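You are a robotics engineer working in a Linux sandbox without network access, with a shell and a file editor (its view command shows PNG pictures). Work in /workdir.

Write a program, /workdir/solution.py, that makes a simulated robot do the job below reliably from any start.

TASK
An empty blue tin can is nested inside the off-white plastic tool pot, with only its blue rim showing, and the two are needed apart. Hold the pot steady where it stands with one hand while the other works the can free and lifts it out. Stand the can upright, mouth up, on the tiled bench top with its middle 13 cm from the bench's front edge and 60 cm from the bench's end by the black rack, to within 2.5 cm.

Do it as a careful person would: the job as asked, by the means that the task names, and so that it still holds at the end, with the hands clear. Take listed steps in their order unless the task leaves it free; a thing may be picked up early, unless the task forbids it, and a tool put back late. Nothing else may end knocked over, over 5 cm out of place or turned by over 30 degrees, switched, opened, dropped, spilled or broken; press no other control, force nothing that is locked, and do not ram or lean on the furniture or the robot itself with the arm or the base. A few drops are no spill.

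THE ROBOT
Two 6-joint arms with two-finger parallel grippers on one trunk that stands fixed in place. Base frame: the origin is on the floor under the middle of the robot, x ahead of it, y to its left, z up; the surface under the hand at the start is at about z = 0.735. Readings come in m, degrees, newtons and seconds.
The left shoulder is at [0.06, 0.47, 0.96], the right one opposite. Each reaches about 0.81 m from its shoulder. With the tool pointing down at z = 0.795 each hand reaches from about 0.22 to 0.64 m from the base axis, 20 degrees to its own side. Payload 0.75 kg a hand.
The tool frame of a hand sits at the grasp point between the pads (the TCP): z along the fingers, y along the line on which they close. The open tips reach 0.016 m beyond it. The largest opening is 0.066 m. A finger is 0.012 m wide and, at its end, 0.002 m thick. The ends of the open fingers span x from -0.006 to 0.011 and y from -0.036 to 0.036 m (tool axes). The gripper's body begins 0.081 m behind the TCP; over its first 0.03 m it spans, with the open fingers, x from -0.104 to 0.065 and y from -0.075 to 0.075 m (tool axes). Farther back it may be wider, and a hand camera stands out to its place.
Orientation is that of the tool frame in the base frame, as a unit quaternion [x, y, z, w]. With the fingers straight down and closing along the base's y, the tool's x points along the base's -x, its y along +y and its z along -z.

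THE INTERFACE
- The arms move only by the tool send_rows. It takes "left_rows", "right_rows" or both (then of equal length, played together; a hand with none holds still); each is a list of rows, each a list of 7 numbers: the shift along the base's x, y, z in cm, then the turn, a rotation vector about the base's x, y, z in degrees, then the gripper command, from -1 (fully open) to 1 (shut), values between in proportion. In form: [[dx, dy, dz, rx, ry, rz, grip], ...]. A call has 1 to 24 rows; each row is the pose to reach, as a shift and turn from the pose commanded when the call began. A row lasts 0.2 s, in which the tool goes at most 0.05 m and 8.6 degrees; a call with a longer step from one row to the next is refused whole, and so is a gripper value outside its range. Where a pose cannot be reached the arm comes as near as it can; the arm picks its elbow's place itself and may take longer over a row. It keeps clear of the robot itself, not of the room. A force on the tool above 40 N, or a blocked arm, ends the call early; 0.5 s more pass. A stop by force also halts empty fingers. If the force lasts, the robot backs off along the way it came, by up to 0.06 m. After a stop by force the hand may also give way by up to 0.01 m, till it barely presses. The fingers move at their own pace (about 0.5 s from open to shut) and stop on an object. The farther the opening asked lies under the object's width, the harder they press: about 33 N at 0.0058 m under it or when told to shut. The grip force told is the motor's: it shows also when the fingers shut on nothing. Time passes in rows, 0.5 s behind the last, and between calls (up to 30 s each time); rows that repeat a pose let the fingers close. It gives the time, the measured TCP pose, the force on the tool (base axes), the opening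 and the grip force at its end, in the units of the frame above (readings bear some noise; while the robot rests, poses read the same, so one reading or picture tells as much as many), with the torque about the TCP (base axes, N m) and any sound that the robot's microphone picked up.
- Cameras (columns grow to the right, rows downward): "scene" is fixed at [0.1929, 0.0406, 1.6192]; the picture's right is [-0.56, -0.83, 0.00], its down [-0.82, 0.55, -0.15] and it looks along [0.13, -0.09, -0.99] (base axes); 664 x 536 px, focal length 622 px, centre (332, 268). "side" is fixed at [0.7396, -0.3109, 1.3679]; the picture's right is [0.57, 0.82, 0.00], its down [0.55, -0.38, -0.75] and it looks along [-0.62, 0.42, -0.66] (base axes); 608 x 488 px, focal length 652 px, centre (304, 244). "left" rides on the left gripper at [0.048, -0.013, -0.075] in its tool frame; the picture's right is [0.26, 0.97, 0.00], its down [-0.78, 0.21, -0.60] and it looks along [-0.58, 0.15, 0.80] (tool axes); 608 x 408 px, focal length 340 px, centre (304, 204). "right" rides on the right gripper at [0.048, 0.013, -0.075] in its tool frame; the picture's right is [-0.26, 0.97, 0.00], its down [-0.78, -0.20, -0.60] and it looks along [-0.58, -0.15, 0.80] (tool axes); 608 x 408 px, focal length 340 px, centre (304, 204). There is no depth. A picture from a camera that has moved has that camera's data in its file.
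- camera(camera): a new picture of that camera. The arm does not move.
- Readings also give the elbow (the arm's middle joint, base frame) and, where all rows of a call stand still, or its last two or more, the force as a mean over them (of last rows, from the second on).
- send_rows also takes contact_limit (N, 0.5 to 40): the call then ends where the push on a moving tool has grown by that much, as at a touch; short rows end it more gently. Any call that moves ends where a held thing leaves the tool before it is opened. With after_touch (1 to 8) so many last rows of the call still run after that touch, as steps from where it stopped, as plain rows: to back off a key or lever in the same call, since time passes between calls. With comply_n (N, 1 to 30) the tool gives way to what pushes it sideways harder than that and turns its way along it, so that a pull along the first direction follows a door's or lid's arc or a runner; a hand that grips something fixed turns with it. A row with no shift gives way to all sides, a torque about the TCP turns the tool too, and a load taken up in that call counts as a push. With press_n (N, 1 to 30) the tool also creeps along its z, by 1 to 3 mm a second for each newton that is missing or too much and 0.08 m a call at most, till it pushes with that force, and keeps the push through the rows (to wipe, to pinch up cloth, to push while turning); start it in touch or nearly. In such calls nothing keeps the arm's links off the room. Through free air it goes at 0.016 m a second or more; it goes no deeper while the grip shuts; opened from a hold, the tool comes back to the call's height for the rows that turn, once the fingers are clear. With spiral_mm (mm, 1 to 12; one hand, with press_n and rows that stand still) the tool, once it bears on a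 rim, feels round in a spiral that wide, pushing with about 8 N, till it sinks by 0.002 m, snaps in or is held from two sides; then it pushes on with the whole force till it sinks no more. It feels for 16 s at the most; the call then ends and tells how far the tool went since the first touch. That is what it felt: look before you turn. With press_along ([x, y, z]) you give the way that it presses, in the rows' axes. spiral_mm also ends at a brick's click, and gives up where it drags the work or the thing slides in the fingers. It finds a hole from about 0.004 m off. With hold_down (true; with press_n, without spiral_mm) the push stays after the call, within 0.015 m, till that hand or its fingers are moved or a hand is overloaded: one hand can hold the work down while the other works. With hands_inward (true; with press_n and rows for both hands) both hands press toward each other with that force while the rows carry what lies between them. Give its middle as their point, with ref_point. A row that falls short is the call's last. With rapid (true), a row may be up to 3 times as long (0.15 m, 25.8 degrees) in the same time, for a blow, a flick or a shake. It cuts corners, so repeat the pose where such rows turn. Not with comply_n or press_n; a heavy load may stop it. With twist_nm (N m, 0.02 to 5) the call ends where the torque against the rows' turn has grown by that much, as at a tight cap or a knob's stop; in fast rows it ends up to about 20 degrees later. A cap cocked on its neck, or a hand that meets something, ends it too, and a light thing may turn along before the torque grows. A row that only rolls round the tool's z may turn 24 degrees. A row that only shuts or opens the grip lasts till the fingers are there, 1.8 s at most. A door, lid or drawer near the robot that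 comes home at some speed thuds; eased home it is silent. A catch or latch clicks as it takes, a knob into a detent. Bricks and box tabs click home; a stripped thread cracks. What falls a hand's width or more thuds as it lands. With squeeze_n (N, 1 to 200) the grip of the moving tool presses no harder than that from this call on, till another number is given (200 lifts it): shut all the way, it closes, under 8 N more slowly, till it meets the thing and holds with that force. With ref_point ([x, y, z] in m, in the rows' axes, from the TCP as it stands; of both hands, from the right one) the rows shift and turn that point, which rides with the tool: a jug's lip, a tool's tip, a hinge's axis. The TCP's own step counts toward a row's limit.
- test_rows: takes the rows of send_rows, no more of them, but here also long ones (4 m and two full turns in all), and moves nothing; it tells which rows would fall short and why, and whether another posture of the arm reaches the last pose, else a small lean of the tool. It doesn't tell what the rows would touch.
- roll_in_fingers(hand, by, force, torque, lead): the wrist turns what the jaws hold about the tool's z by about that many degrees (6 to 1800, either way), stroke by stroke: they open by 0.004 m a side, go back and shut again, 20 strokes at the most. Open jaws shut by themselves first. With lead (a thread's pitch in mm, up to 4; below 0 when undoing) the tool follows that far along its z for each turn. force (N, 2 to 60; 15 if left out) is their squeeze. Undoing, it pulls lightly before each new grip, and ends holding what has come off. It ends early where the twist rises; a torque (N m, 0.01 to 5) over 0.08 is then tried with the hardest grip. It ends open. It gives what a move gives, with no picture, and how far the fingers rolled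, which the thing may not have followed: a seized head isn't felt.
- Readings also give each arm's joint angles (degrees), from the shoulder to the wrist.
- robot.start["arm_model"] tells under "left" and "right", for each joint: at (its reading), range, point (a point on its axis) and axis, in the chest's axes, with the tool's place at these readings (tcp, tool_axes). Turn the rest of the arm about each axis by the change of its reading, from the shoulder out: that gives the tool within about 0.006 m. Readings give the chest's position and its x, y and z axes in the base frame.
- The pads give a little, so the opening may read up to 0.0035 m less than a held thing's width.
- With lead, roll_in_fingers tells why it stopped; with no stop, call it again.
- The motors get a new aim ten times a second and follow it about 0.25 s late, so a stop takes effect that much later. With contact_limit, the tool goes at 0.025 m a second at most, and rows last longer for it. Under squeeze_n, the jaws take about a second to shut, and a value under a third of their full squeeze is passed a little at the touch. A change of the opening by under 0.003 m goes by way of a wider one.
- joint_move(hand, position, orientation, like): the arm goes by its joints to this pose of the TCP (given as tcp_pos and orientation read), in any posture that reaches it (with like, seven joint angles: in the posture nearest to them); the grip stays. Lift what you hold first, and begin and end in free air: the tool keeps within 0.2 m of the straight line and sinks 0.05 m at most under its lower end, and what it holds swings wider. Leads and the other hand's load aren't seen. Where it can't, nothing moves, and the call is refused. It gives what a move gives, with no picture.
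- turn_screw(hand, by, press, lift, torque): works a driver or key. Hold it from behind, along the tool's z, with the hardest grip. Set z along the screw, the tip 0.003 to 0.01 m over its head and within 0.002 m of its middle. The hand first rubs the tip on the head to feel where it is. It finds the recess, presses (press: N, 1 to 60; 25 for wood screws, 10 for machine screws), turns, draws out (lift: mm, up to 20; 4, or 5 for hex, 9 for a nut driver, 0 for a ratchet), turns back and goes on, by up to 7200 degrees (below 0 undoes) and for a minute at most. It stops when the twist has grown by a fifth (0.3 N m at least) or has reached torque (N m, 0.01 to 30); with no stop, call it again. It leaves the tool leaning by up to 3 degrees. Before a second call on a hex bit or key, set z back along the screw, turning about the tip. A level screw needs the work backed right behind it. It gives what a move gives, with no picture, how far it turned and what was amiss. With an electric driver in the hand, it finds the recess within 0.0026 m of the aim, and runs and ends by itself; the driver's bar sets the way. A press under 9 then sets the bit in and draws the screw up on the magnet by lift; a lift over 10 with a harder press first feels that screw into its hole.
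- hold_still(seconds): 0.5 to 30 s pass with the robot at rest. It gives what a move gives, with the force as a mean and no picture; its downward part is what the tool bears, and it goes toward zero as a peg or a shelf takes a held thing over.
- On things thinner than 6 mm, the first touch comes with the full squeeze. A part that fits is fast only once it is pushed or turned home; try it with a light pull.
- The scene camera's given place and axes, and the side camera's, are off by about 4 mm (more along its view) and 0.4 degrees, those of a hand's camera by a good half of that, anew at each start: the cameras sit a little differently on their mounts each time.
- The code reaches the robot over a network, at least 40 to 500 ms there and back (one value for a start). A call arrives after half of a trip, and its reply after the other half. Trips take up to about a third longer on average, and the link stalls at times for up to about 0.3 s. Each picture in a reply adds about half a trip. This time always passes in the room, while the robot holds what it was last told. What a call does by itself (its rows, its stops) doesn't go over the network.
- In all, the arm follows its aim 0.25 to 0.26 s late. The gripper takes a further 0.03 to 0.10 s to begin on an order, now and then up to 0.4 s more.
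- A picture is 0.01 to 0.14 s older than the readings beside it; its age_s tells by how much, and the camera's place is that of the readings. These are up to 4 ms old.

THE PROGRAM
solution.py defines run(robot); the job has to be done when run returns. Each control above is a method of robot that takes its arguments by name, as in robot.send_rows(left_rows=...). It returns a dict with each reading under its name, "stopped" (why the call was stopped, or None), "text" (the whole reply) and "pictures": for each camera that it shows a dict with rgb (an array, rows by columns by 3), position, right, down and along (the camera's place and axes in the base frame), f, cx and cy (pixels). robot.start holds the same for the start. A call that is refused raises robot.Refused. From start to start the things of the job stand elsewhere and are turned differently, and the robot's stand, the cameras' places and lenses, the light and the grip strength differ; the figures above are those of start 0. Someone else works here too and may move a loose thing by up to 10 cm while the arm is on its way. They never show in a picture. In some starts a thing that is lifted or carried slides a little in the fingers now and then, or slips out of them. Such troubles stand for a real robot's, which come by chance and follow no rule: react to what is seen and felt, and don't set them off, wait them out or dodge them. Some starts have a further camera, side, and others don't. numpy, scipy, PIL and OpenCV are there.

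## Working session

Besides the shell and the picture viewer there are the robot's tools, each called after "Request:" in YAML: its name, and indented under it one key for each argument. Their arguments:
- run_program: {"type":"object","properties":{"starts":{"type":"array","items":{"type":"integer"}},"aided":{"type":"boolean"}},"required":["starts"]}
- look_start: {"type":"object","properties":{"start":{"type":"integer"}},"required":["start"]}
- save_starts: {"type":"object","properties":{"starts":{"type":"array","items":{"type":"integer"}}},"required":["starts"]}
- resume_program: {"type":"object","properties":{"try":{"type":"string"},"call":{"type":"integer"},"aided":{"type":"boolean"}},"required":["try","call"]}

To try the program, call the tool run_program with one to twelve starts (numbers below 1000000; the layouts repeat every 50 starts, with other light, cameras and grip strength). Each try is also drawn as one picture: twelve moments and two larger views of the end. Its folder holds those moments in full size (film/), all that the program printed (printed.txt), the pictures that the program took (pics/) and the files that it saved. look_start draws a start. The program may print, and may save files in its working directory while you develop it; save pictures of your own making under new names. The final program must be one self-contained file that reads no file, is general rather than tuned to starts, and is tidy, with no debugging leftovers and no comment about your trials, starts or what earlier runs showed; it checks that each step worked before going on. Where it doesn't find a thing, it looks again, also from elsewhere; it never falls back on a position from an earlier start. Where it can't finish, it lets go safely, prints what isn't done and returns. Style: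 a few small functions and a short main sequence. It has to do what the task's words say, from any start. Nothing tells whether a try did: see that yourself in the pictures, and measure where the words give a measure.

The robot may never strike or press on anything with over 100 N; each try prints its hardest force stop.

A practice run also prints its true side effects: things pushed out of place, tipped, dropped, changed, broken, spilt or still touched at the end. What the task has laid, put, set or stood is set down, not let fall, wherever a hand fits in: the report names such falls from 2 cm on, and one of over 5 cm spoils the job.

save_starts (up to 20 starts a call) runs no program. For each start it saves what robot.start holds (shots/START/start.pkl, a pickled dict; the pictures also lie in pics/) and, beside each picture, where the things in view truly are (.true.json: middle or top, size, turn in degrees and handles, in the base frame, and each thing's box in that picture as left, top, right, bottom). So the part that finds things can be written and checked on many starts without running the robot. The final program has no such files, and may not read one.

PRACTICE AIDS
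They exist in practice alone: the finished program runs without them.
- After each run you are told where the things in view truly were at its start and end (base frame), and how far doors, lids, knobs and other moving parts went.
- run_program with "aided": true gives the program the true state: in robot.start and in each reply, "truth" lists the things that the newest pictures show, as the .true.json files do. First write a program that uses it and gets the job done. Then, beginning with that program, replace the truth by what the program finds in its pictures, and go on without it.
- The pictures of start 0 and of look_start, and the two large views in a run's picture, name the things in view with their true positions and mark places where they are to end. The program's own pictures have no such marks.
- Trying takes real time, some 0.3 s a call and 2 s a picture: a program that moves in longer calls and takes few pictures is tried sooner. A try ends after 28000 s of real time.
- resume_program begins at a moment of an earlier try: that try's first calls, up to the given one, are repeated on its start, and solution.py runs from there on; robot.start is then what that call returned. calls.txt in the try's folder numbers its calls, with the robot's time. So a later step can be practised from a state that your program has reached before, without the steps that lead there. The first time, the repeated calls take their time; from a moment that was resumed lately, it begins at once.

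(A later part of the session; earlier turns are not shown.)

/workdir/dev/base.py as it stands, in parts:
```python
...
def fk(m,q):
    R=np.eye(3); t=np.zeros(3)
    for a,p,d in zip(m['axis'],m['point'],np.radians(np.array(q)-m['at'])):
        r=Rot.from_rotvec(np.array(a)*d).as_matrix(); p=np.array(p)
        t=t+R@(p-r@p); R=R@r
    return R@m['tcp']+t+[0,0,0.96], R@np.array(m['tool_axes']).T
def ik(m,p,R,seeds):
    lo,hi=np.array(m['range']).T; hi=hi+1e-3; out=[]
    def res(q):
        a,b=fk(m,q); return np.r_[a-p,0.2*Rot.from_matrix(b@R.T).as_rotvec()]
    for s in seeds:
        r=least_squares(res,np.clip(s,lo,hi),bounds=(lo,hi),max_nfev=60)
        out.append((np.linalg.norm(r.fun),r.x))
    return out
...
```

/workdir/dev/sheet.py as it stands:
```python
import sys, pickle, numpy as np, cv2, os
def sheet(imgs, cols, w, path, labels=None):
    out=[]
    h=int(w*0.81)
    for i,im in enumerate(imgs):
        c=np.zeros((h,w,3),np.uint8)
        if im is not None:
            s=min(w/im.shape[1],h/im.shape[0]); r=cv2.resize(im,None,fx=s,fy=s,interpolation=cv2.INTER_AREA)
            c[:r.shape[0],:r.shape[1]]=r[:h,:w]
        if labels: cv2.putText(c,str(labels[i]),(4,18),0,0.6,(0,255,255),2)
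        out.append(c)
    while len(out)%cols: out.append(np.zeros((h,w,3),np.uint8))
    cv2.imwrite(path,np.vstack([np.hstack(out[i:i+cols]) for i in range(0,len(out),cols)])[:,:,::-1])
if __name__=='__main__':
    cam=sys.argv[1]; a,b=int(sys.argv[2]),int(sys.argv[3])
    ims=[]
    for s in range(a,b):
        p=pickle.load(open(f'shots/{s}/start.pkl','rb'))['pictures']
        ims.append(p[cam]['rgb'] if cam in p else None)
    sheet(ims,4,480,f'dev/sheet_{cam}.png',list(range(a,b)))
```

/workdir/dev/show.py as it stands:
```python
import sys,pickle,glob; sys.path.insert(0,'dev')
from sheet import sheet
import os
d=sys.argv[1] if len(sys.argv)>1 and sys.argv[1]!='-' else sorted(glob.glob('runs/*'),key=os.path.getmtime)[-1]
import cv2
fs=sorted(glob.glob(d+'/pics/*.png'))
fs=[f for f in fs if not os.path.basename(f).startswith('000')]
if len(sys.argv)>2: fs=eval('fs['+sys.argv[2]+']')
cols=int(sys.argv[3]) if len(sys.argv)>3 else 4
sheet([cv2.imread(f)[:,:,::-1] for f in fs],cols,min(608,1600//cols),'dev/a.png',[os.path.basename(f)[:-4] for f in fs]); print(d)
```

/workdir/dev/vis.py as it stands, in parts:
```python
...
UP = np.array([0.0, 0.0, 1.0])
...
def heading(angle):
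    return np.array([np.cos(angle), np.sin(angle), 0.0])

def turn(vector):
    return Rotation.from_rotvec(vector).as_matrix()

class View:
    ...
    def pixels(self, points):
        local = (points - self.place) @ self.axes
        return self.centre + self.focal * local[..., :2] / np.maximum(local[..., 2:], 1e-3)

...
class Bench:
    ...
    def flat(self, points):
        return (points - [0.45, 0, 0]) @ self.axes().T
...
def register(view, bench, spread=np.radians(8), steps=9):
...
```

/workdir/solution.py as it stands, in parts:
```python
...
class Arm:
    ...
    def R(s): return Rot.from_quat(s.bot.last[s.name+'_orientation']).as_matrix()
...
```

View /workdir/dev/a.png

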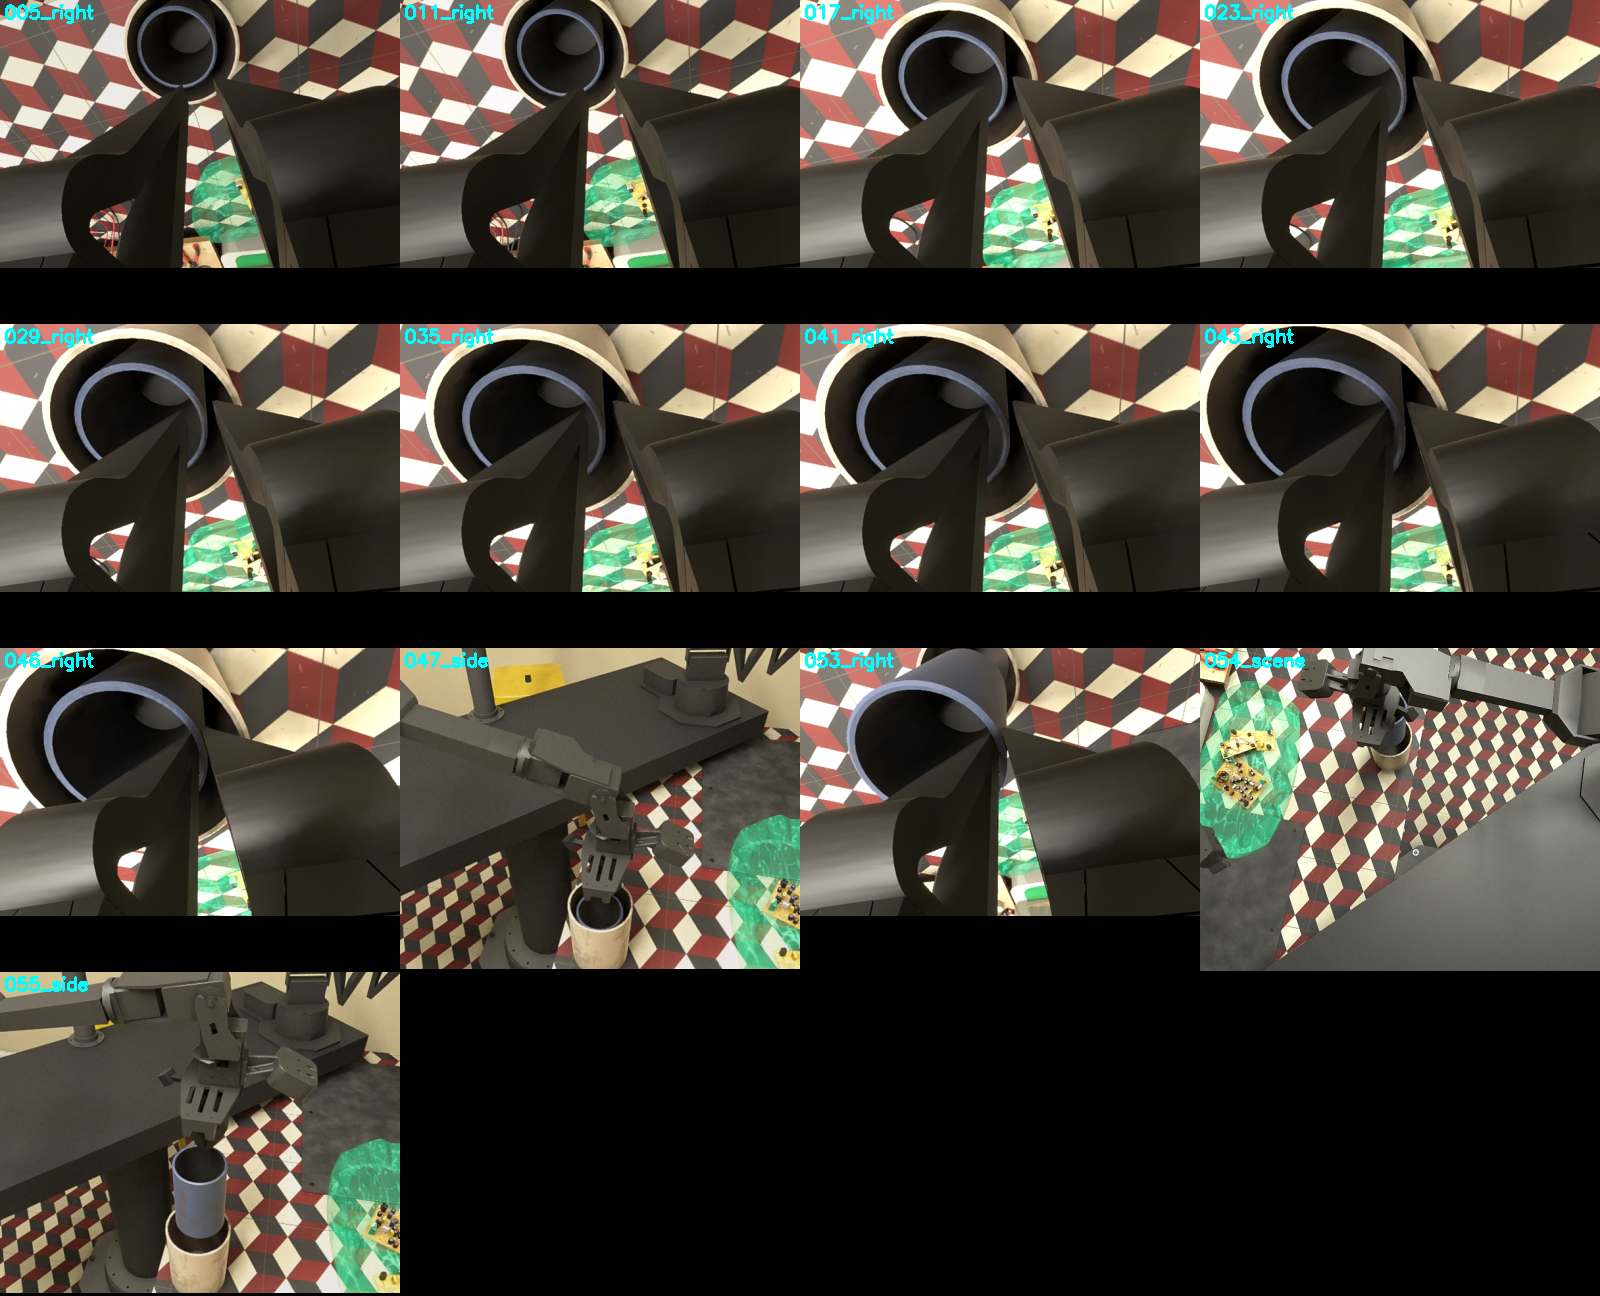

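```bash
cd /workdir; cat > dev/joints.py <<'E'
import sys,pickle,glob; sys.path.insert(0,'dev')
from base import *
np.set_printoptions(precision=2,suppress=True,linewidth=220,sign=' ')
d=sys.argv[1]; s=int(d.split('start')[1]); n=sys.argv[2]
S=pickle.load(open(f'shots/{s}/start.pkl','rb')); m=S['arm_model'][n]
L=pickle.load(open(d+'/log.pkl','rb'))
p=np.array(S[n+'_tcp_pos'])+[0,0,0.001]; R=np.diag([-1.,1,-1]); q0=np.array(S[n+'_joint angles'])
for name,kw,r in L:
    if name=='joint_move' and kw['hand']==n: p=np.array(kw['position']); R=Rot.from_quat(kw['orientation']).as_matrix()
    elif name=='send_rows' and n+'_rows' in kw:
        w=np.array(kw[n+'_rows'][-1]); p=p+w[:3]/100; R=Rot.from_rotvec(w[3:6],degrees=True).as_matrix()@R
    elif name!='hold_still': continue
    q=np.array(r[n+'_joint angles']); e,qc=ik(m,p,R,[q])[0]
    k=[0,1,3,4,5,6]
    print('q',q[k],'dq',(q-q0)[k],'cmd-q',(qc-q)[k],'fkerr',((fk(m,q)[0]-r[n+'_tcp_pos'])*1000).round(1),'%.4f'%e,r['stopped'] or ''); q0=q
E
python3 dev/joints.py runs/008_start0 right | cut -d'q' -f3-
```

```text
 [  3.8  18.3 -34.3   0.7  15.3 -40.8] cmd-q [ 0.34 -0.07  0.59 -0.34 -0.82  0.  ] fkerr [ 0.5 -0.4  0.4] 0.0001 
 [ 0.5  0.1 -0.1 -0.7 -0.4  0. ] cmd-q [ 0.25 -0.04  0.99 -0.46 -0.99  0.06] fkerr [-0.1  0.2  0.2] 0.0000 
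 [ 0.   0.2  6.5  1.6 -6.  -0.3] cmd-q [ 0.25 -1.77  0.91 -0.07 -1.19 -0.27] fkerr [ 0.7 -0.1  0.5] 0.0001 
 [ 0.  -0.9  0.   0.6 -0.3 -0.6] cmd-q [ 0.18 -2.5   0.66 -0.3  -1.02  0.01] fkerr [ 0.3  0.1 -0.2] 0.0004 
 [ 0.  -0.6 -0.1  0.   0.   0. ] cmd-q [ 0.18 -2.82  0.93 -0.61 -1.13  0.26] fkerr [ 0.1 -0.2 -0.4] 0.0001 
 [ 0.  -0.6  0.2 -0.4 -0.3  0.3] cmd-q [ 0.16 -2.55  1.04 -0.43 -0.87  0.16] fkerr [ 0.3 -0.3  0.5] 0.0001 
 [ 0.   0.   6.8  0.3 -6.9 -0.3] cmd-q [ 0.08 -1.73  1.06 -0.53 -1.22  0.3 ] fkerr [-0.1  0.4  0.1] 0.0001 
 [ 0.   0.   0.1 -0.1 -0.7  0. ] cmd-q [ 0.07 -0.63  0.61 -0.48 -0.79  0.43] fkerr [-0.2  0.2  0.1] 0.0000 
 [ 0.   0.   0.1  0.   0.   0.3] cmd-q [ 0.07  0.34  0.24 -0.44 -0.56  0.24] fkerr [-0.4 -0.1 -0.1] 0.0000 
 [ 0.   1.1  0.   0.   0.2  0. ] cmd-q [ 0.09  0.26 -0.18 -0.49 -0.39  0.05] fkerr [ 0.   0.1  0.2] 0.0001 
 [ 0.   1.   1.2 -0.1 -3.4 -0.8] cmd-q [ 0.08  0.13  0.54 -0.36 -0.78  0.19] fkerr [ 0.1 -0.1 -0.4] 0.0000 
 [ 0.   0.   1.   0.1 -0.7  0. ] cmd-q [ 0.08  0.06  0.26 -0.35 -0.45  0.34] fkerr [ 0.3  0.1  0.4] 0.0000 
 [ 0.   0.  -0.2  0.   0.5  0. ] cmd-q [ 0.03 -0.15  0.28 -0.23 -0.78  0.36] fkerr [-0.1  0.2  0.5] 0.0000 
 [ 0.   0.   0.   0.  -0.2  0.2] cmd-q [ 0.03 -0.26  0.11 -0.16 -0.63  0.35] fkerr [ 0.   0.2  0.4] 0.0000 
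 [ 0.   0.2  0.   0.  -0.6  0. ] cmd-q [ 0.03  0.1   0.48 -0.17 -1.06  0.34] fkerr [-0.1  0.  -0.2] 0.0000 
 [ 0.   0.1  0.5  0.  -1.   0. ] cmd-q [-0.01  0.4   0.41 -0.1  -0.52  0.18] fkerr [-0.2 -0.2 -0. ] 0.0000 
 [-0.1  0.5  0.   0.3  0.5 -0.3] cmd-q [ 0.06  0.24  0.23 -0.36 -0.29  0.46] fkerr [-0.1 -0.2 -0.3] 0.0000 
 [ 0.   0.   0.   0.1  0.3  0. ] cmd-q [ 0.14  0.1   0.06 -0.76 -0.39  0.65] fkerr [-0.2  0.4  0.1] 0.0000 
 [ 0.   0.3  0.2 -0.6 -1.   0.4] cmd-q [ 0.23  0.29  0.44 -0.43 -0.88  0.45] fkerr [-0.4 -0.2 -0.3] 0.0000 
 [ 0.1  0.1  0.5  0.  -0.6  0.2] cmd-q [ 0.18  0.29  0.57 -0.07 -0.94 -0.02] fkerr [-0.   0.1 -0.5] 0.0000 
 [ 0.   0.1  0.   0.5  0.  -0.5] cmd-q [ 0.13  0.29  0.55 -0.21 -0.96  0.12] fkerr [ 0.1 -0.1  0.2] 0.0000 
 [ 0.   0.1  0.   0.   0.  -0.2] cmd-q [ 0.05  0.09  0.59 -0.34 -0.99  0.34] fkerr [ 0.1 -0.2 -0.4] 0.0000 
 [-0.1  0.2  0.6  0.  -1.3  0. ] cmd-q [ 0.18  0.44  0.34 -0.64 -0.64  0.93] fkerr [ 0.1 -0.6 -0.7] 0.0001 
 [ 0.   0.4  0.  -0.6  0.4  0.8] cmd-q [ 0.29  0.44  0.05 -0.32 -0.55  0.56] fkerr [-0.3  0.1 -0.1] 0.0001 
 [ 0.   0.  -0.1  0.2  0.   0. ] cmd-q [ 0.46  0.39 -0.16 -0.16 -0.46  0.23] fkerr [-0.   0.4  0.4] 0.0001 
 [ 0.2  0.1 -0.4 -0.1  0.2  0. ] cmd-q [ 0.46  0.22 -0.05  0.03 -0.6   0.01] fkerr [ 0.4 -0.1  0.4] 0.0000 
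 [ 0.   0.4  0.   0.5 -1.2 -0.6] cmd-q [ 0.46  0.59  0.74 -0.45 -0.96  0.55] fkerr [ 0.6 -0.1  0.2] 0.0000 
 [ 0.   0.1  0.1 -0.1 -0.1  0.1] cmd-q [ 0.46  0.5   0.63 -0.35 -0.85  0.45] fkerr [ 0.1 -0.2 -0.7] 0.0000 
 [ 0.1 -0.2 -2.8  0.   5.7  0.1] cmd-q [ 0.36 -1.82  0.05 -0.42 -0.65  0.56] fkerr [ 0.3 -0.5  0.3] 0.0000 
 [ 0.  -0.8 -4.3  0.   6.2  0.2] cmd-q [ 0.36 -2.71 -0.41 -0.46 -0.42  0.57] fkerr [ 0.  -0.4 -0.1] 0.0000 
 [ 0.  -0.4 -6.8  0.   7.2  0.4] cmd-q [ 0.36 -2.89 -0.25 -0.48 -0.4   0.4 ] fkerr [ 0.2 -0.3  0.4] 0.0000 
 [  0.   -0.5 -10.9   0.    9.3   0.4] cmd-q [ 0.36 -1.11  0.7  -0.47 -0.91  0.28] fkerr [-0.2 -0.1 -0.4] 0.0006 
```

```bash
cd /workdir; cat > dev/arm.py <<'E'

def rotvec(matrix):
    return Rotation.from_matrix(matrix).as_rotvec()

def tool_axes(azimuth, tilt, flip):
    z = np.sin(tilt) * heading(azimuth) - np.cos(tilt) * UP
    y = heading(azimuth + np.pi / 2) * (-1 if flip else 1)
    return np.column_stack([np.cross(y, z), y, z])

PLAY = np.radians([0.33, 1.5, 0, 0.6, 0.2, 0.3, 0.15])
SAG = np.radians([0, -1.2, 0, 0.3, 0, 0, 0])
LOG=[]
class Link:
    def __init__(self, robot):
        self.robot, self.state = robot, dict(robot.start); self.n=0
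    def call(self, name, **arguments):
        reply = getattr(self.robot, name)(**arguments); self.n+=1
        self.state.update(reply)
        LOG.append((name,arguments,reply))
        return reply
    def thing(s,name):
        return next(t for t in s.state['truth'] if t['name']==name)
    def things(s):
        return ' '.join('%s %s yaw %s tilt %s;'%(t['name'][-3:],t['centre'],t.get('yaw'),t.get('tilt')) for t in s.state['truth'] if t['name'] in('white tool pot','blue tool can'))
def dump():
    import pickle
    pickle.dump(LOG,open('log.pkl','wb'))

class Arm:
    def __init__(self, link, name):
        self.link, self.name = link, name
        model = link.state["arm_model"][name]
        chest = np.array(link.state["chest position"])
        self.rest, self.limits = np.radians(model["at"]), np.radians(model["range"]).T
        self.pivots, self.hinges = np.array(model["point"]) + chest, np.array(model["axis"])
        self.rest_pose = np.array(model["tcp"]) + chest, Rotation.from_matrix(np.transpose(model["tool_axes"])).as_matrix()
        self.aim, self.grip = self.joints(), -1.0
        self.middle = SAG.copy()
        self.play = PLAY.copy()
        self.shift, self.twist = np.zeros(3), np.eye(3)

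    def reading(self, key):
        return np.array(self.link.state[f"{self.name}_{key}"])

    def joints(self):
        return np.radians(self.reading("joint angles"))

    def read_pose(self):
        return self.reading("tcp_pos"), Rotation.from_quat(self.reading("orientation")).as_matrix()

    def pose(self):
        place, axes = self.read_pose()
        return place + self.shift, self.twist @ axes

    def forward(self, joints):
        spin, slide, pivots, hinges = np.eye(3), np.zeros(3), [], []
        for pivot, hinge, step in zip(self.pivots, self.hinges, turn(self.hinges * (joints - self.rest)[:, None])):
            pivots.append(spin @ pivot + slide)
            hinges.append(spin @ hinge)
            slide, spin = slide + spin @ (pivot - step @ pivot), spin @ step
        place = spin @ self.rest_pose[0] + slide
        jacobian = np.hstack([np.cross(hinges, place - np.array(pivots)), 0.2 * np.array(hinges)]).T
        return place, spin @ self.rest_pose[1], jacobian

    def solve(self, place, axes, joints):
        for _ in range(40):
            at, facing, jacobian = self.forward(joints)
            error = np.r_[place - at, 0.2 * rotvec(axes @ facing.T)]
            if np.linalg.norm(error) < 1e-4:
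                break
            step = jacobian.T @ np.linalg.solve(jacobian @ jacobian.T + 5e-5 * np.eye(6), error)
            joints = np.clip(joints + step / max(1, np.abs(step).max() / 0.4), *self.limits)
        return joints, np.linalg.norm(error)

    def jump(self, joints):
        place, axes, _ = self.forward(joints + SAG)
        like = np.degrees(joints + SAG).tolist()
        self.link.call("joint_move", hand=self.name, position=place.tolist(), orientation=Rotation.from_matrix(axes).as_quat().tolist(), like=like)
        self.aim = self.solve(place, axes, self.joints())[0]
        self.middle = SAG.copy()

    def send(self, aims, **options):
        for first in range(0, len(aims), 24):
            start, facing, _ = self.forward(self.aim)
            poses = [self.forward(aim)[:2] for aim in aims[first:first + 24]]
            rows = [[*(100 * (p - start)), *np.degrees(rotvec(a @ facing.T)), self.grip] for p, a in poses]
            reply = self.link.call("send_rows", **{self.name + "_rows": np.array(rows).tolist()}, **options)
            self.aim = aims[first:first + 24][-1]
            if reply["stopped"]:
                print('STOP',reply['text'][:400])
                self.aim = self.joints() + self.middle
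                return False
        return True

    def set_gap(self, gap, **options):
        self.grip = float(np.clip(1 - gap / 0.033, -1, 1))
        return self.send([self.aim] * 3, **options)

    def move(self, place, axes, step=0.02):
        start, facing = self.read_pose()
        shift, swing = place - self.shift - start, rotvec(self.twist.T @ axes @ facing.T)
        count = int(max(np.linalg.norm(shift) / step, np.linalg.norm(swing) / 0.09)) + 1
        before = joints = held = self.joints()
        start, facing, _ = self.forward(joints)
        lead, aims, way = self.aim - joints, [self.aim], np.zeros(7)
        for share in np.arange(1, count + 1) / count:
            joints = self.solve(start + share * shift, turn(share * swing) @ facing, joints)[0]
            moving = np.abs(joints - held) > np.radians(0.07)
            turned = moving & (np.sign(joints - held) != way)
            way = np.where(moving, np.sign(joints - held), way)
            lead = np.where(moving, self.middle + way * self.play, lead)
            if turned.any():
                aims += [(aims[-1] + held + lead) / 2, held + lead] if np.abs(held + lead - aims[-1]).max() > 0.02 else []
            held = np.where(moving, joints, held)
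            aims.append(held + lead)
        done = self.send(aims[1:] + aims[-1:])
        if done:
            moved = self.joints() - before
            learn = way != 0
            self.middle = np.where(learn, self.aim - self.joints() - way * self.play, self.middle)
            if DEBUG: print('      way',way[K],'dq',np.degrees(moved)[K].round(1),'miss',np.degrees(self.joints()-joints)[K].round(2),'mid',np.degrees(self.middle)[K].round(2))
        return done

    def settle(self, place, axes, within=0.0015, tries=4, step=0.02):
        for _ in range(tries):
            if not self.move(place, axes, step):
                return False
            e=place-self.pose()[0]
            if DEBUG: print('    err',(e*1000).round(1),np.degrees(rotvec(axes@self.pose()[1].T)).round(1))
            if np.linalg.norm(place - self.pose()[0]) < within:
                break
        return True

    def look(self, bench):
        view = View(self.link.call("camera", camera=self.name)["pictures"][self.name])
        told = view.place
        change = register(view, bench)
        if change is not None:
            place = self.read_pose()[0]
            self.twist = turn(change[:3])
            self.shift = view.place + self.twist @ (place - told) - place
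            if DEBUG: print('  reg',np.degrees(change[:3]).round(1),(self.shift*1000).round(1),view.quality)
        return view
    def say(s,tag):
        l=s.link.state; n=s.name
        print(s.link.n,tag,'t',l['clock'],s.pose()[0],'q',l[n+'_joint angles'],'F',l[n+'_wrist_force'],'gap',l[n+'_finger_gap'],l[n+'_gripper_force'],'|',s.link.things())
K=[0,1,3,4,5,6]
DEBUG=True
np.set_printoptions(precision=4,suppress=True,linewidth=200)
def true_bench(b):
    t=b.thing('tiled bench top'); a=np.radians(t['yaw']); B=Bench(a,(0,0))
    u,n=B.axes(); o=np.array(t['top'])-0.85*u-0.115*n
    B.shift=B.flat(o+0.12*u+0.145*n); B.front=B.flat(o)[1]-0.015
    return B,o
def postures(arm,p,A):
    out=[]
    az=np.arctan2(*(p-arm.pivots[1])[1::-1])*arm.hinges[0][2]
    for q5,q6,q7 in itertools.product((-120,0,120),(-40,40),(-120,0,120)):
        q,e=arm.solve(p,A,np.r_[az,np.radians([30,0,80,q5,q6,q7])])
        if e<1e-3 and not any(np.abs(q-o).max()<0.05 for o in out): out.append(q)
    return out
E
cat > dev/e4.py <<'E'
def run(robot):
    b=Link(robot); L,R=Arm(b,'left'),Arm(b,'right')
    try:
        B,o=true_bench(b); u,n=B.axes()
        p,A=R.pose(); R.move(p+[0,-0.2,0.05],A,0.04)
        pot=np.array(b.thing('white tool pot')['centre']); pot[2]=0.825
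        az=np.arctan2(*(pot-L.pivots[1])[1::-1])+np.radians(20); th=np.radians(30)
        A=tool_axes(az,np.pi/2-th,True); f=heading(az)
        g=pot-f*0.031-A@[0.011,0,0.016]
        hov=g-f*0.03+UP*0.10
        c=postures(L,hov,A); print(np.degrees(c).round(0))
        q=min(c,key=lambda q:np.abs(q[4:]).max())
        L.jump(q); L.say('jump'); L.look(B)
        L.settle(hov,A); L.look(B)
        L.settle(g-f*0.02+UP*0.04,A); L.look(B)
        L.settle(g-f*0.015,A); L.look(B); L.say('near')
        L.settle(g-f*0.005,A,step=0.005); L.look(B); L.say('near')
        L.settle(g+f*0.003,A,step=0.003); L.look(B); L.say('touch')
        b.call('camera',camera='scene');b.call('camera',camera='side')
        L.set_gap(0,squeeze_n=8); L.say('shut'); L.set_gap(0); L.say('shut'); b.call('hold_still',seconds=5); L.say('shut'); L.look(B)
        L.settle(g-f*0.02,A,step=0.004); L.say('drag'); L.look(B)
        b.call('camera',camera='scene');b.call('camera',camera='side')
    finally: dump()
E
cat dev/vis.py dev/arm.py dev/e4.py > solution.py
```

```text
(no output)
```

Request:
run_program:
  starts: [0]
  aided: true

```text
start 0: the program ran to its end; ended at 77 s after 42 calls; force stops 0; side effects: none; picture: runs/009_start0/film.png
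truly, at the start (base frame, m): white tool pot middle [0.438, -0.099, 0.798], turned -45.0 degrees; blue tool can middle [0.442, -0.103, 0.794], turned -45.0 degrees; tiled bench top top [0.813, -0.389, 0.735], turned -45.0 degrees; green carrier bag middle [0.581, 0.209, 0.762]; brown scrap board middle [0.58, 0.24, 0.746], turned -70.0 degrees; yellow scrap board middle [0.651, 0.195, 0.758], turned -13.0 degrees; key scrap board middle [0.651, 0.163, 0.746], turned -35.0 degrees
truly, at the end (base frame, m): white tool pot middle [0.442, -0.111, 0.798], turned -40.0 degrees; blue tool can middle [0.445, -0.114, 0.794], turned -40.0 degrees; tiled bench top top [0.813, -0.389, 0.735], turned -45.0 degrees; green carrier bag middle [0.581, 0.209, 0.762]; brown scrap board middle [0.58, 0.24, 0.746], turned -70.0 degrees; key scrap board middle [0.651, 0.163, 0.746], turned -35.0 degrees; yellow scrap board middle [0.651, 0.195, 0.758], turned -13.0 degrees
 -0.3]
      way [-1.  1.  0.  1. -1. -1.] dq [ 0.  -0.1  0.   0.1 -0.2  0. ] miss [ 0.2  -0.58  0.06 -0.19  0.01  0.78] mid [-0.45 -0.36 -0.13  0.04 -0.17 -1.21]
    err [ 1.1  2.1 -5.3] [ 0.9 -0.1 -0.2]
      way [-1.  1.  0.  1.  1. -1.] dq [0.  0.  0.  0.  0.1 0.1] miss [ 0.12 -0.51  0.07 -0.15  0.03  0.84] mid [-0.57  0.15 -0.13  0.19 -0.2  -2.04]
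    err [ 1.   1.9 -5.4] [ 1.  -0.1 -0.3]
  reg [12.3 -3.2  6.5] [15.8 -0.7 12.9] (np.float64(0.8411016047333248), 23493)
28 touch t 46.4 [ 0.3705 -0.1121  0.8024] q [73.5, 56.3, 0.0, 76.7, -106.6, 37.8, -66.5] F [-1.9, -5.2, 18.5] gap 0.066 0.0 | pot [0.442, -0.111, 0.798] yaw -40.0 tilt 0; can [0.445, -0.114, 0.794] yaw -40.0 tilt 0;
31 shut t 53.3 [ 0.3713 -0.1111  0.8021] q [73.5, 56.4, 0.0, 76.7, -106.0, 37.9, -66.9] F [-1.6, -7.0, 17.3] gap 0.0 26.0 | pot [0.442, -0.111, 0.798] yaw -40.0 tilt 0; can [0.445, -0.114, 0.794] yaw -40.0 tilt 0;
32 shut t 54.7 [ 0.3713 -0.1112  0.8021] q [73.5, 56.4, 0.0, 76.7, -106.1, 37.9, -66.9] F [-1.7, -7.1, 16.9] gap 0.0 25.8 | pot [0.442, -0.111, 0.798] yaw -40.0 tilt 0; can [0.445, -0.114, 0.794] yaw -40.0 tilt 0;
33 shut t 60.5 [ 0.3712 -0.1112  0.8022] q [73.5, 56.4, 0.0, 76.7, -106.1, 37.9, -66.9] F [-1.2, -6.0, 17.7] gap 0.0 25.4 | pot [0.442, -0.111, 0.798] yaw -40.0 tilt 0; can [0.445, -0.114, 0.794] yaw -40.0 tilt 0;
  reg [ 0.8 -0.1  3.5] [  1.3 -57.4  -2.8] (np.float64(0.9920849822953551), 9602)
      way [-1. -1.  1. -1. -1.  1.] dq [-12.  -18.8  30.9 -31.4  -9.5  38.3] miss [-0.81  1.24  0.2   0.42 -0.47 -2.25] mid [ 0.24 -1.09 -0.33 -0.23  0.27  0.2 ]
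    err [-3.  -8.9 15.9] [-2.9 -0.3  0.3]
      way [ 1. -1. -1. -1.  1.  1.] dq [ 1.2 -1.3 -0.6 -0.2  0.6  2. ] miss [ 0.41 -0.01 -0.29 -0.12  0.08  0.04] mid [-0.17 -1.09 -0.04 -0.1   0.19  0.16]
    err [ 2.4  4.  -2.5] [0.2 0.3 0.3]
      way [-1.  0.  1. -1.  0.  1.] dq [-0.6 -0.1  1.  -0.7  0.5  1. ] miss [-0.13 -0.15  0.64 -0.3   0.54  0.57] mid [-0.03 -1.09 -0.68  0.2   0.19 -0.41]
    err [-1.3 -3.9  0.6] [ 0.2  0.1 -0.3]
      way [ 1.  1. -1.  1. -1. -1.] dq [ 0.5  0.8 -1.2  1.6 -0.5 -1.6] miss [ 0.21  0.66 -0.5   0.72  0.08 -0.51] mid [-0.24 -1.75 -0.18 -0.52  0.11  0.1 ]
    err [0.7 1.8 3.9] [-0.3 -0.1 -0.2]
39 drag t 75.7 [ 0.3806 -0.059   0.8196] q [62.6, 37.0, 0.0, 106.8, -136.8, 29.0, -27.2] F [-6.3, 13.3, 6.1] gap 0.0 25.9 | pot [0.442, -0.111, 0.798] yaw -40.0 tilt 0; can [0.445, -0.114, 0.794] yaw -40.0 tilt 0;
  reg [2.  1.2 4.9] [23.1 14.2 10.5] (np.float64(0.9783321683961503), 18599)
```

```bash
cd /workdir; python3 dev/show.py; cat $(ls -d runs/* | tail -1)/printed.txt | cut -c1-300
```

```text
runs/009_start0
      way [-1. -1.  1. -1.  1. -1.] dq [-25.9 -23.2  19.    0.    3.  -25.7] miss [-0.54 -1.88  0.05  0.32  0.66 -0.41] mid [ 0.54  0.68  0.25 -0.32 -0.66  0.41]
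[[ 67.  30.   0.  93. -89.  27. -74.]
 [ 67.  30.   0.  93.  91. -27. 106.]]
2 jump t 5.8 [ 0.3738 -0.0501  0.9314] q [67.4, 29.5, 0.0, 93.2, -88.4, 26.6, -74.3] F [0.3, -2.4, 3.8] gap 0.066 0.1 | pot [0.438, -0.099, 0.798] yaw -45.0 tilt 0; can [0.442, -0.103, 0.794] yaw -45.0 tilt 0;
  reg [1.2 0.2 3. ] [15.4 17.5 -4.2] (np.float64(0.9910516563474489), 22127)
      way [ 1.  1. -1. -1. -1.  1.] dq [ 1.7  1.9 -0.8 -2.2 -1.6  1. ] miss [ 0.08  0.5   0.48  0.33 -0.13 -0.32] mid [-0.08 -1.7  -0.18 -0.33  0.13  0.32]
    err [ 2.9 -1.4 10. ] [-1.  -0.5  0.3]
      way [-1. -1. -1.  0.  1.  0.] dq [-0.2 -1.1 -0.7  0.4  0.7 -0.2] miss [-0.03 -0.49 -0.19  0.36  0.56 -0.22] mid [-0.06 -1.21  0.02 -0.33 -0.43  0.32]
    err [-2.7 -1.3 -6.9] [ 0.5  0.4 -0.7]
      way [ 1.  1.  1. -1. -1.  1.] dq [ 0.4  0.9  0.9 -1.2 -0.9  0.9] miss [ 0.28  0.35  0.75 -0.84 -0.37  0.68] mid [-0.33 -1.56 -0.74  0.5  -0.06 -0.36]
    err [ 5.  -0.2  8.6] [-0.8 -0.5  0.6]
      way [-1. -1. -1.  1.  1. -1.] dq [-1.  -0.9 -1.2  1.2  0.1 -1. ] miss [-0.65 -0.47 -0.61  0.9  -0.19 -0.69] mid [ 0.32 -1.09 -0.13 -0.4   0.13  0.33]
    err [-7.  -1.4 -8.1] [ 0.8  0.2 -0.6]
  reg [1.2 0.3 3. ] [16.6 16.5 -3.7] (np.float64(0.9904268675455116), 19116)
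      way [ 1.  1. -1. -1.  1.  1.] dq [  0.7   8.9   0.  -16.4   0.9  17.7] miss [ 0.54  0.5   0.25 -0.5   0.04  0.63] mid [-0.22 -1.59 -0.38  0.1   0.08 -0.3 ]
    err [6.6 2.1 5.8] [-0.3 -0.4  0.6]
      way [-1. -1. -1.  1.  1. -1.] dq [-1.  -0.8 -0.3  0.7  0.4 -0.8] miss [-0.42 -0.36 -0.13  0.4   0.24 -0.3 ] mid [ 0.19 -1.23 -0.25 -0.3  -0.16 -0.  ]
    err [-4.9 -2.4 -3.7] [ 0.3  0.2 -0.8]
      way [ 1.  1.  0. -1. -1.  1.] dq [ 0.8  0.8 -0.1 -0.6 -0.5  0.3] miss [ 0.4   0.5  -0.16 -0.25 -0.16  0.13] mid [-0.21 -1.73 -0.25 -0.05  0.01 -0.13]
    err [4.2 2.9 3.5] [-0.3 -0.   0.6]
      way [-1. -1.  1.  1.  0.  0.] dq [-0.9 -0.7  0.2  0.4 -0.4  0.1] miss [-0.46 -0.23 -0.01  0.15 -0.44  0.16] mid [ 0.26 -1.5  -0.23 -0.2   0.01 -0.13]
    err [-3.7 -1.8 -1.4] [ 0.4 -0.4 -0.3]
  reg [0.5 0.  3.3] [21.1 21.   0.4] (np.float64(0.9857480814725059), 17331)
      way [ 1.  1. -1. -1.  1.  1.] dq [ 1.2  6.8 -2.7 -5.9  1.4  6.1] miss [ 0.37  0.12  0.11 -0.4  -0.07  0.28] mid [-0.11 -1.62 -0.34  0.2   0.08 -0.41]
    err [3.7 1.8 1.4] [-0.2 -0.1  0.6]
      way [-1. -1.  0.  1.  1.  1.] dq [-0.7 -0.5 -0.2  1.1  0.3 -0.6] miss [-0.38 -0.39 -0.19  0.97  0.12 -0.67] mid [ 0.27 -1.23 -0.34 -0.77 -0.05  0.27]
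    err [-4.1 -1.1 -4.8] [ 0.4  0.1 -0.8]
      way [ 1.  1.  1. -1. -1.  1.] dq [ 0.7  1.1  0.  -1.1 -0.7  0.5] miss [ 0.4   0.71 -0.18 -0.26 -0.54  0.02] mid [-0.13 -1.94 -0.16 -0.51  0.49  0.24]
    err [4.8 1.7 7.3] [-0.6 -0.4  0.8]
      way [-1. -1.  1.  1.  1. -1.] dq [-0.6 -1.2  0.3  0.5  0.8 -0.2] miss [-0.28 -0.51  0.18  0.16  0.32 -0.11] mid [ 0.15 -1.43 -0.34 -0.66  0.17  0.36]
    err [-3.3 -2.1 -4.7] [ 0.3  0.2 -0.5]
  reg [-1.   6.3  0.3] [27.6 32.  23.4] (np.float64(0.7256095002307918), 23831)
18 near t 28.4 [ 0.3952 -0.0471  0.8512] q [68.5, 44.7, 0.0, 88.6, -111.5, 27.1, -50.5] F [6.4, -15.7, -12.1] gap 0.066 0.1 | pot [0.438, -0.099, 0.798] yaw -45.0 tilt 0; can [0.442, -0.103, 0.794] yaw -45.0 tilt 0;
      way [ 1.  1. -1.  1.  1. -1.] dq [ 3.3  8.7 -8.3  2.3  8.3 -3.5] miss [ 0.34  0.38 -0.35 -0.25  0.15  0.33] mid [-0.19 -1.81  0.01 -0.41  0.02  0.02]
    err [3.  3.  1.6] [0.1 0.1 0.2]
      way [-1. -1.  1. -1. -1.  1.] dq [-0.8 -0.7  0.8 -0.2 -0.7 -0.2] miss [-0.39 -0.2   0.2   0.02 -0.46 -0.37] mid [ 0.19 -1.61 -0.19 -0.43  0.49  0.39]
    err [-2.8 -1.8 -0.9] [-0.2 -0.2  0.1]
      way [ 1.  1. -1.  1.  1.  1.] dq [ 0.7  0.5 -0.2 -0.5  0.8  1. ] miss [ 0.27  0.18  0.07 -0.57  0.25  0.79] mid [-0.08 -1.79 -0.26  0.15  0.23 -0.4 ]
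    err [2.4 0.9 1.1] [0.2 0.1 0.1]
      way [-1. -1.  0.  1. -1. -1.] dq [-0.5 -0.3 -0.6  1.2 -0.1 -1.6] miss [-0.24 -0.13 -0.55  0.76  0.15 -0.96] mid [ 0.16 -1.66 -0.26 -0.61  0.08  0.57]
    err [-3.2  0.5 -3.7] [ 0.1  0.3 -0.5]
  reg [-9.7 12.9  4.7] [44.2 38.6 39.4] (np.float64(0.875796586972328), 23381)
23 near t 37.0 [ 0.4133 -0.0601  0.8431] q [71.2, 52.9, 0.0, 80.3, -108.7, 35.4, -54.8] F [0.5, -3.2, -10.8] gap 0.066 0.0 | pot [0.441, -0.103, 0.798] yaw -45.0 tilt 0; can [0.444, -0.106, 0.794] yaw -45.0 tilt 0;
      way [ 1.  1. -1.  1.  1. -1.] dq [  2.3   3.5  -3.7   1.8   2.  -12.2] miss [ 0.23 -0.39 -0.11 -0.3  -0.1   0.3 ] mid [-0.07 -1.27 -0.15 -0.31  0.18  0.26]
    err [ 2.3  3.8 -5.1] [0.7 0.3 0.3]
      way [-1.  1.  1.  1.  1. -1.] dq [0.  0.  0.1 0.2 0.5 0.4] miss [ 0.24 -0.34 -0.07 -0.16  0.37  0.69] mid [-0.31 -0.93 -0.13 -0.14 -0.23 -0.43]
    err [ 1.3  2.2 -5.8] [ 0.9  0.1 -0.3]
      way [-1.  1.  0.  1. -1. -1.] dq [ 0.  -0.1  0.   0.1 -0.2  0. ] miss [ 0.2  -0.58  0.06 -0.19  0.01  0.78] mid [-0.45 -0.36 -0.13  0.04 -0.17 -1.21]
    err [ 1.1  2.1 -5.3] [ 0.9 -0.1 -0.2]
      way [-1.  1.  0.  1.  1. -1.] dq [0.  0.  0.  0.  0.1 0.1] miss [ 0.12 -0.51  0.07 -0.15  0.03  0.84] mid [-0.57  0.15 -0.13  0.19 -0.2  -2.04]
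    err [ 1.   1.9 -5.4] [ 1.  -0.1 -0.3]
  reg [12.3 -3.2  6.5] [15.8 -0.7 12.9] (np.float64(0.8411016047333248), 23493)
28 touch t 46.4 [ 0.3705 -0.1121  0.8024] q [73.5, 56.3, 0.0, 76.7, -106.6, 37.8, -66.5] F [-1.9, -5.2, 18.5] gap 0.066 0.0 | pot [0.442, -0.111, 0.798] yaw -40.0 tilt 0; can [0.445, -0.114, 0.794] yaw -40.0 tilt 0;
31 shut t 53.3 [ 0.3713 -0.1111  0.8021] q [73.5, 56.4, 0.0, 76.7, -106.0, 37.9, -66.9] F [-1.6, -7.0, 17.3] gap 0.0 26.0 | pot [0.442, -0.111, 0.798] yaw -40.0 tilt 0; can [0.445, -0.114, 0.794] yaw -40.0 tilt 0;
32 shut t 54.7 [ 0.3713 -0.1112  0.8021] q [73.5, 56.4, 0.0, 76.7, -106.1, 37.9, -66.9] F [-1.7, -7.1, 16.9] gap 0.0 25.8 | pot [0.442, -0.111, 0.798] yaw -40.0 tilt 0; can [0.445, -0.114, 0.794] yaw -40.0 tilt 0;
33 shut t 60.5 [ 0.3712 -0.1112  0.8022] q [73.5, 56.4, 0.0, 76.7, -106.1, 37.9, -66.9] F [-1.2, -6.0, 17.7] gap 0.0 25.4 | pot [0.442, -0.111, 0.798] yaw -40.0 tilt 0; can [0.445, -0.114, 0.794] yaw -40.0 tilt 0;
  reg [ 0.8 -0.1  3.5] [  1.3 -57.4  -2.8] (np.float64(0.9920849822953551), 9602)
      way [-1. -1.  1. -1. -1.  1.] dq [-12.  -18.8  30.9 -31.4  -9.5  38.3] miss [-0.81  1.24  0.2   0.42 -0.47 -2.25] mid [ 0.24 -1.09 -0.33 -0.23  0.27  0.2 ]
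    err [-3.  -8.9 15.9] [-2.9 -0.3  0.3]
      way [ 1. -1. -1. -1.  1.  1.] dq [ 1.2 -1.3 -0.6 -0.2  0.6  2. ] miss [ 0.41 -0.01 -0.29 -0.12  0.08  0.04] mid [-0.17 -1.09 -0.04 -0.1   0.19  0.16]
    err [ 2.4  4.  -2.5] [0.2 0.3 0.3]
      way [-1.  0.  1. -1.  0.  1.] dq [-0.6 -0.1  1.  -0.7  0.5  1. ] miss [-0.13 -0.15  0.64 -0.3   0.54  0.57] mid [-0.03 -1.09 -0.68  0.2   0.19 -0.41]
    err [-1.3 -3.9  0.6] [ 0.2  0.1 -0.3]
      way [ 1.  1. -1.  1. -1. -1.] dq [ 0.5  0.8 -1.2  1.6 -0.5 -1.6] miss [ 0.21  0.66 -0.5   0.72  0.08 -0.51] mid [-0.24 -1.75 -0.18 -0.52  0.11  0.1 ]
    err [0.7 1.8 3.9] [-0.3 -0.1 -0.2]
39 drag t 75.7 [ 0.3806 -0.059   0.8196] q [62.6, 37.0, 0.0, 106.8, -136.8, 29.0, -27.2] F [-6.3, 13.3, 6.1] gap 0.0 25.9 | pot [0.442, -0.111, 0.798] yaw -40.0 tilt 0; can [0.445, -0.114, 0.794] yaw -40.0 tilt 0;
  reg [2.  1.2 4.9] [23.1 14.2 10.5] (np.float64(0.9783321683961503), 18599)
```

View /workdir/dev/a.png

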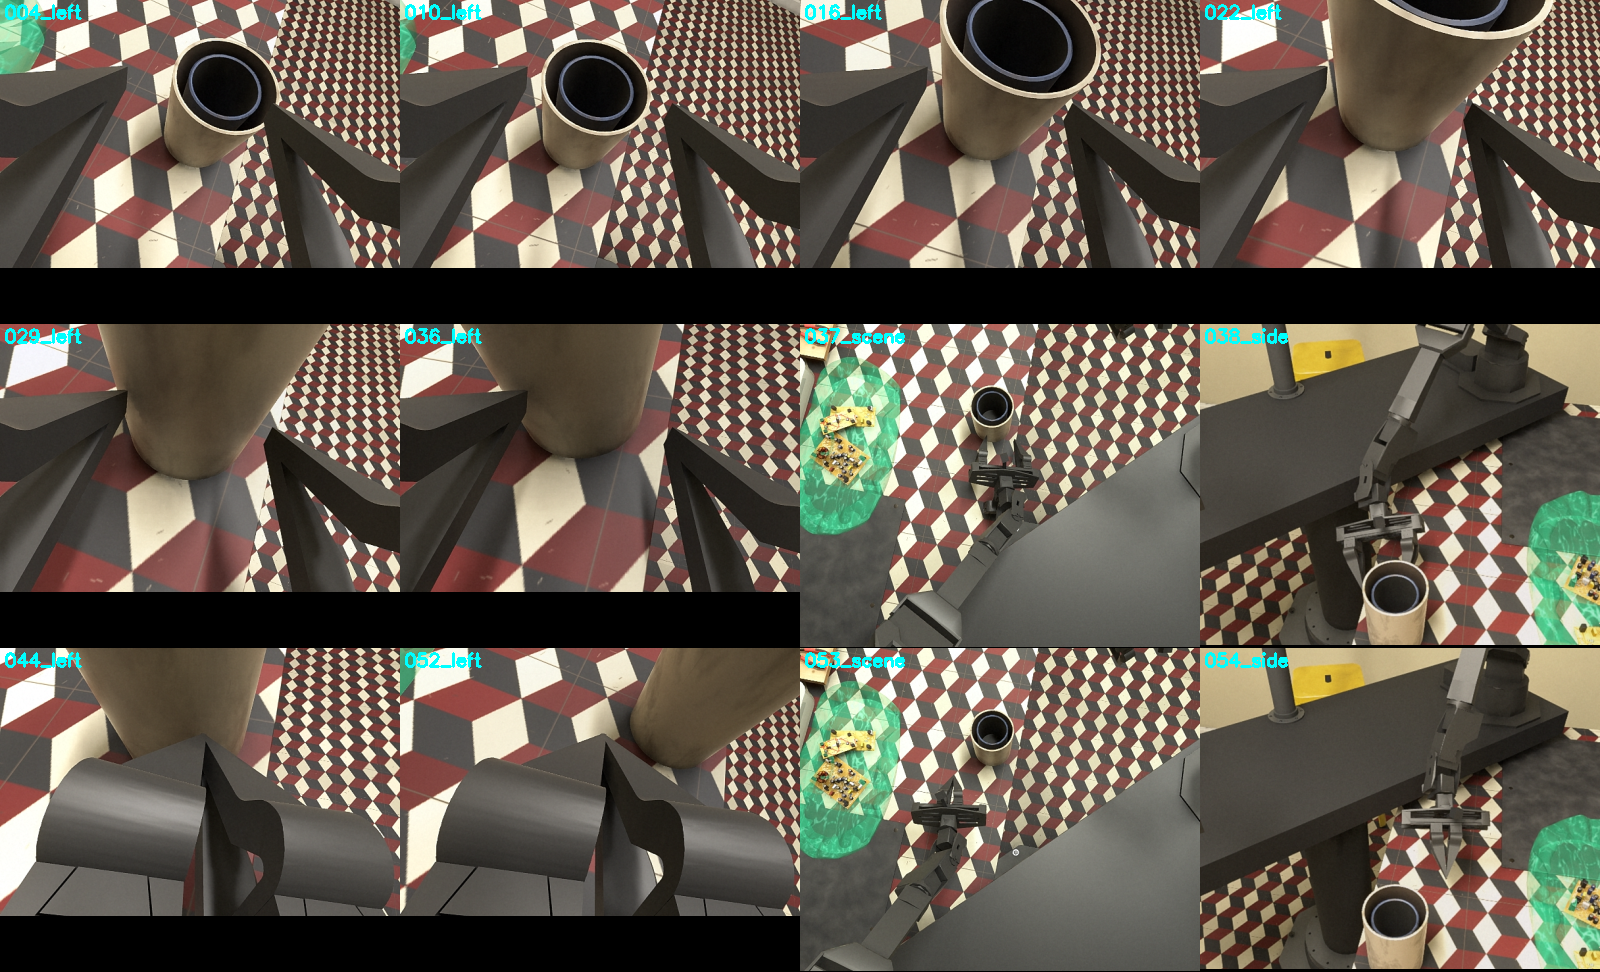

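```bash
cd /workdir; cat > dev/t2.py <<'E'
import sys,pickle; sys.path.insert(0,'dev')
exec(open('dev/vis.py').read()); exec(open('dev/arm.py').read())
import matplotlib; 
E
cat > dev/t2.py <<'E'
import sys,pickle; sys.path.insert(0,'dev')
exec(open('dev/vis.py').read()); exec(open('dev/arm.py').read())
L=pickle.load(open('runs/008_start0/log.pkl','rb'))
class F: 
    state=L[0][2]
    thing=Link.thing
B,o=true_bench(F())
pics=[r['pictures']['right'] for n,k,r in L if 'right' in r.get('pictures',{})]
ims=[]
for p in (pics[1],pics[4]):
    v=View(p); register(v,B); v.rgb=p['rgb'].astype('f4')
    for c in ([0.438,-0.099,0.86],[0.4416,-0.1026,0.849]):
        g=np.arange(-0.055,0.055,0.0002); P=np.stack(np.broadcast_arrays(c[0]+g[None,:],c[1]-g[:,None],c[2]),-1)
        q=v.pixels(P).astype('f4'); im=cv2.remap(p['rgb'],q[...,0],q[...,1],cv2.INTER_LINEAR)
        for r in ((0.043,0.046) if c[2]>0.855 else (0.031,0.034)):
            for a in np.arange(0,6.28,0.1): cv2.circle(im,(int(275+r/0.0002*np.cos(a)),int(275+r/0.0002*np.sin(a))),1,(0,255,0),-1)
        ims.append(im)
cv2.imwrite('dev/a.png',np.vstack([np.hstack(ims[:2]),np.hstack(ims[2:])])[:,:,::-1])
E
python3 dev/t2.py
```

```text
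(no output)
```

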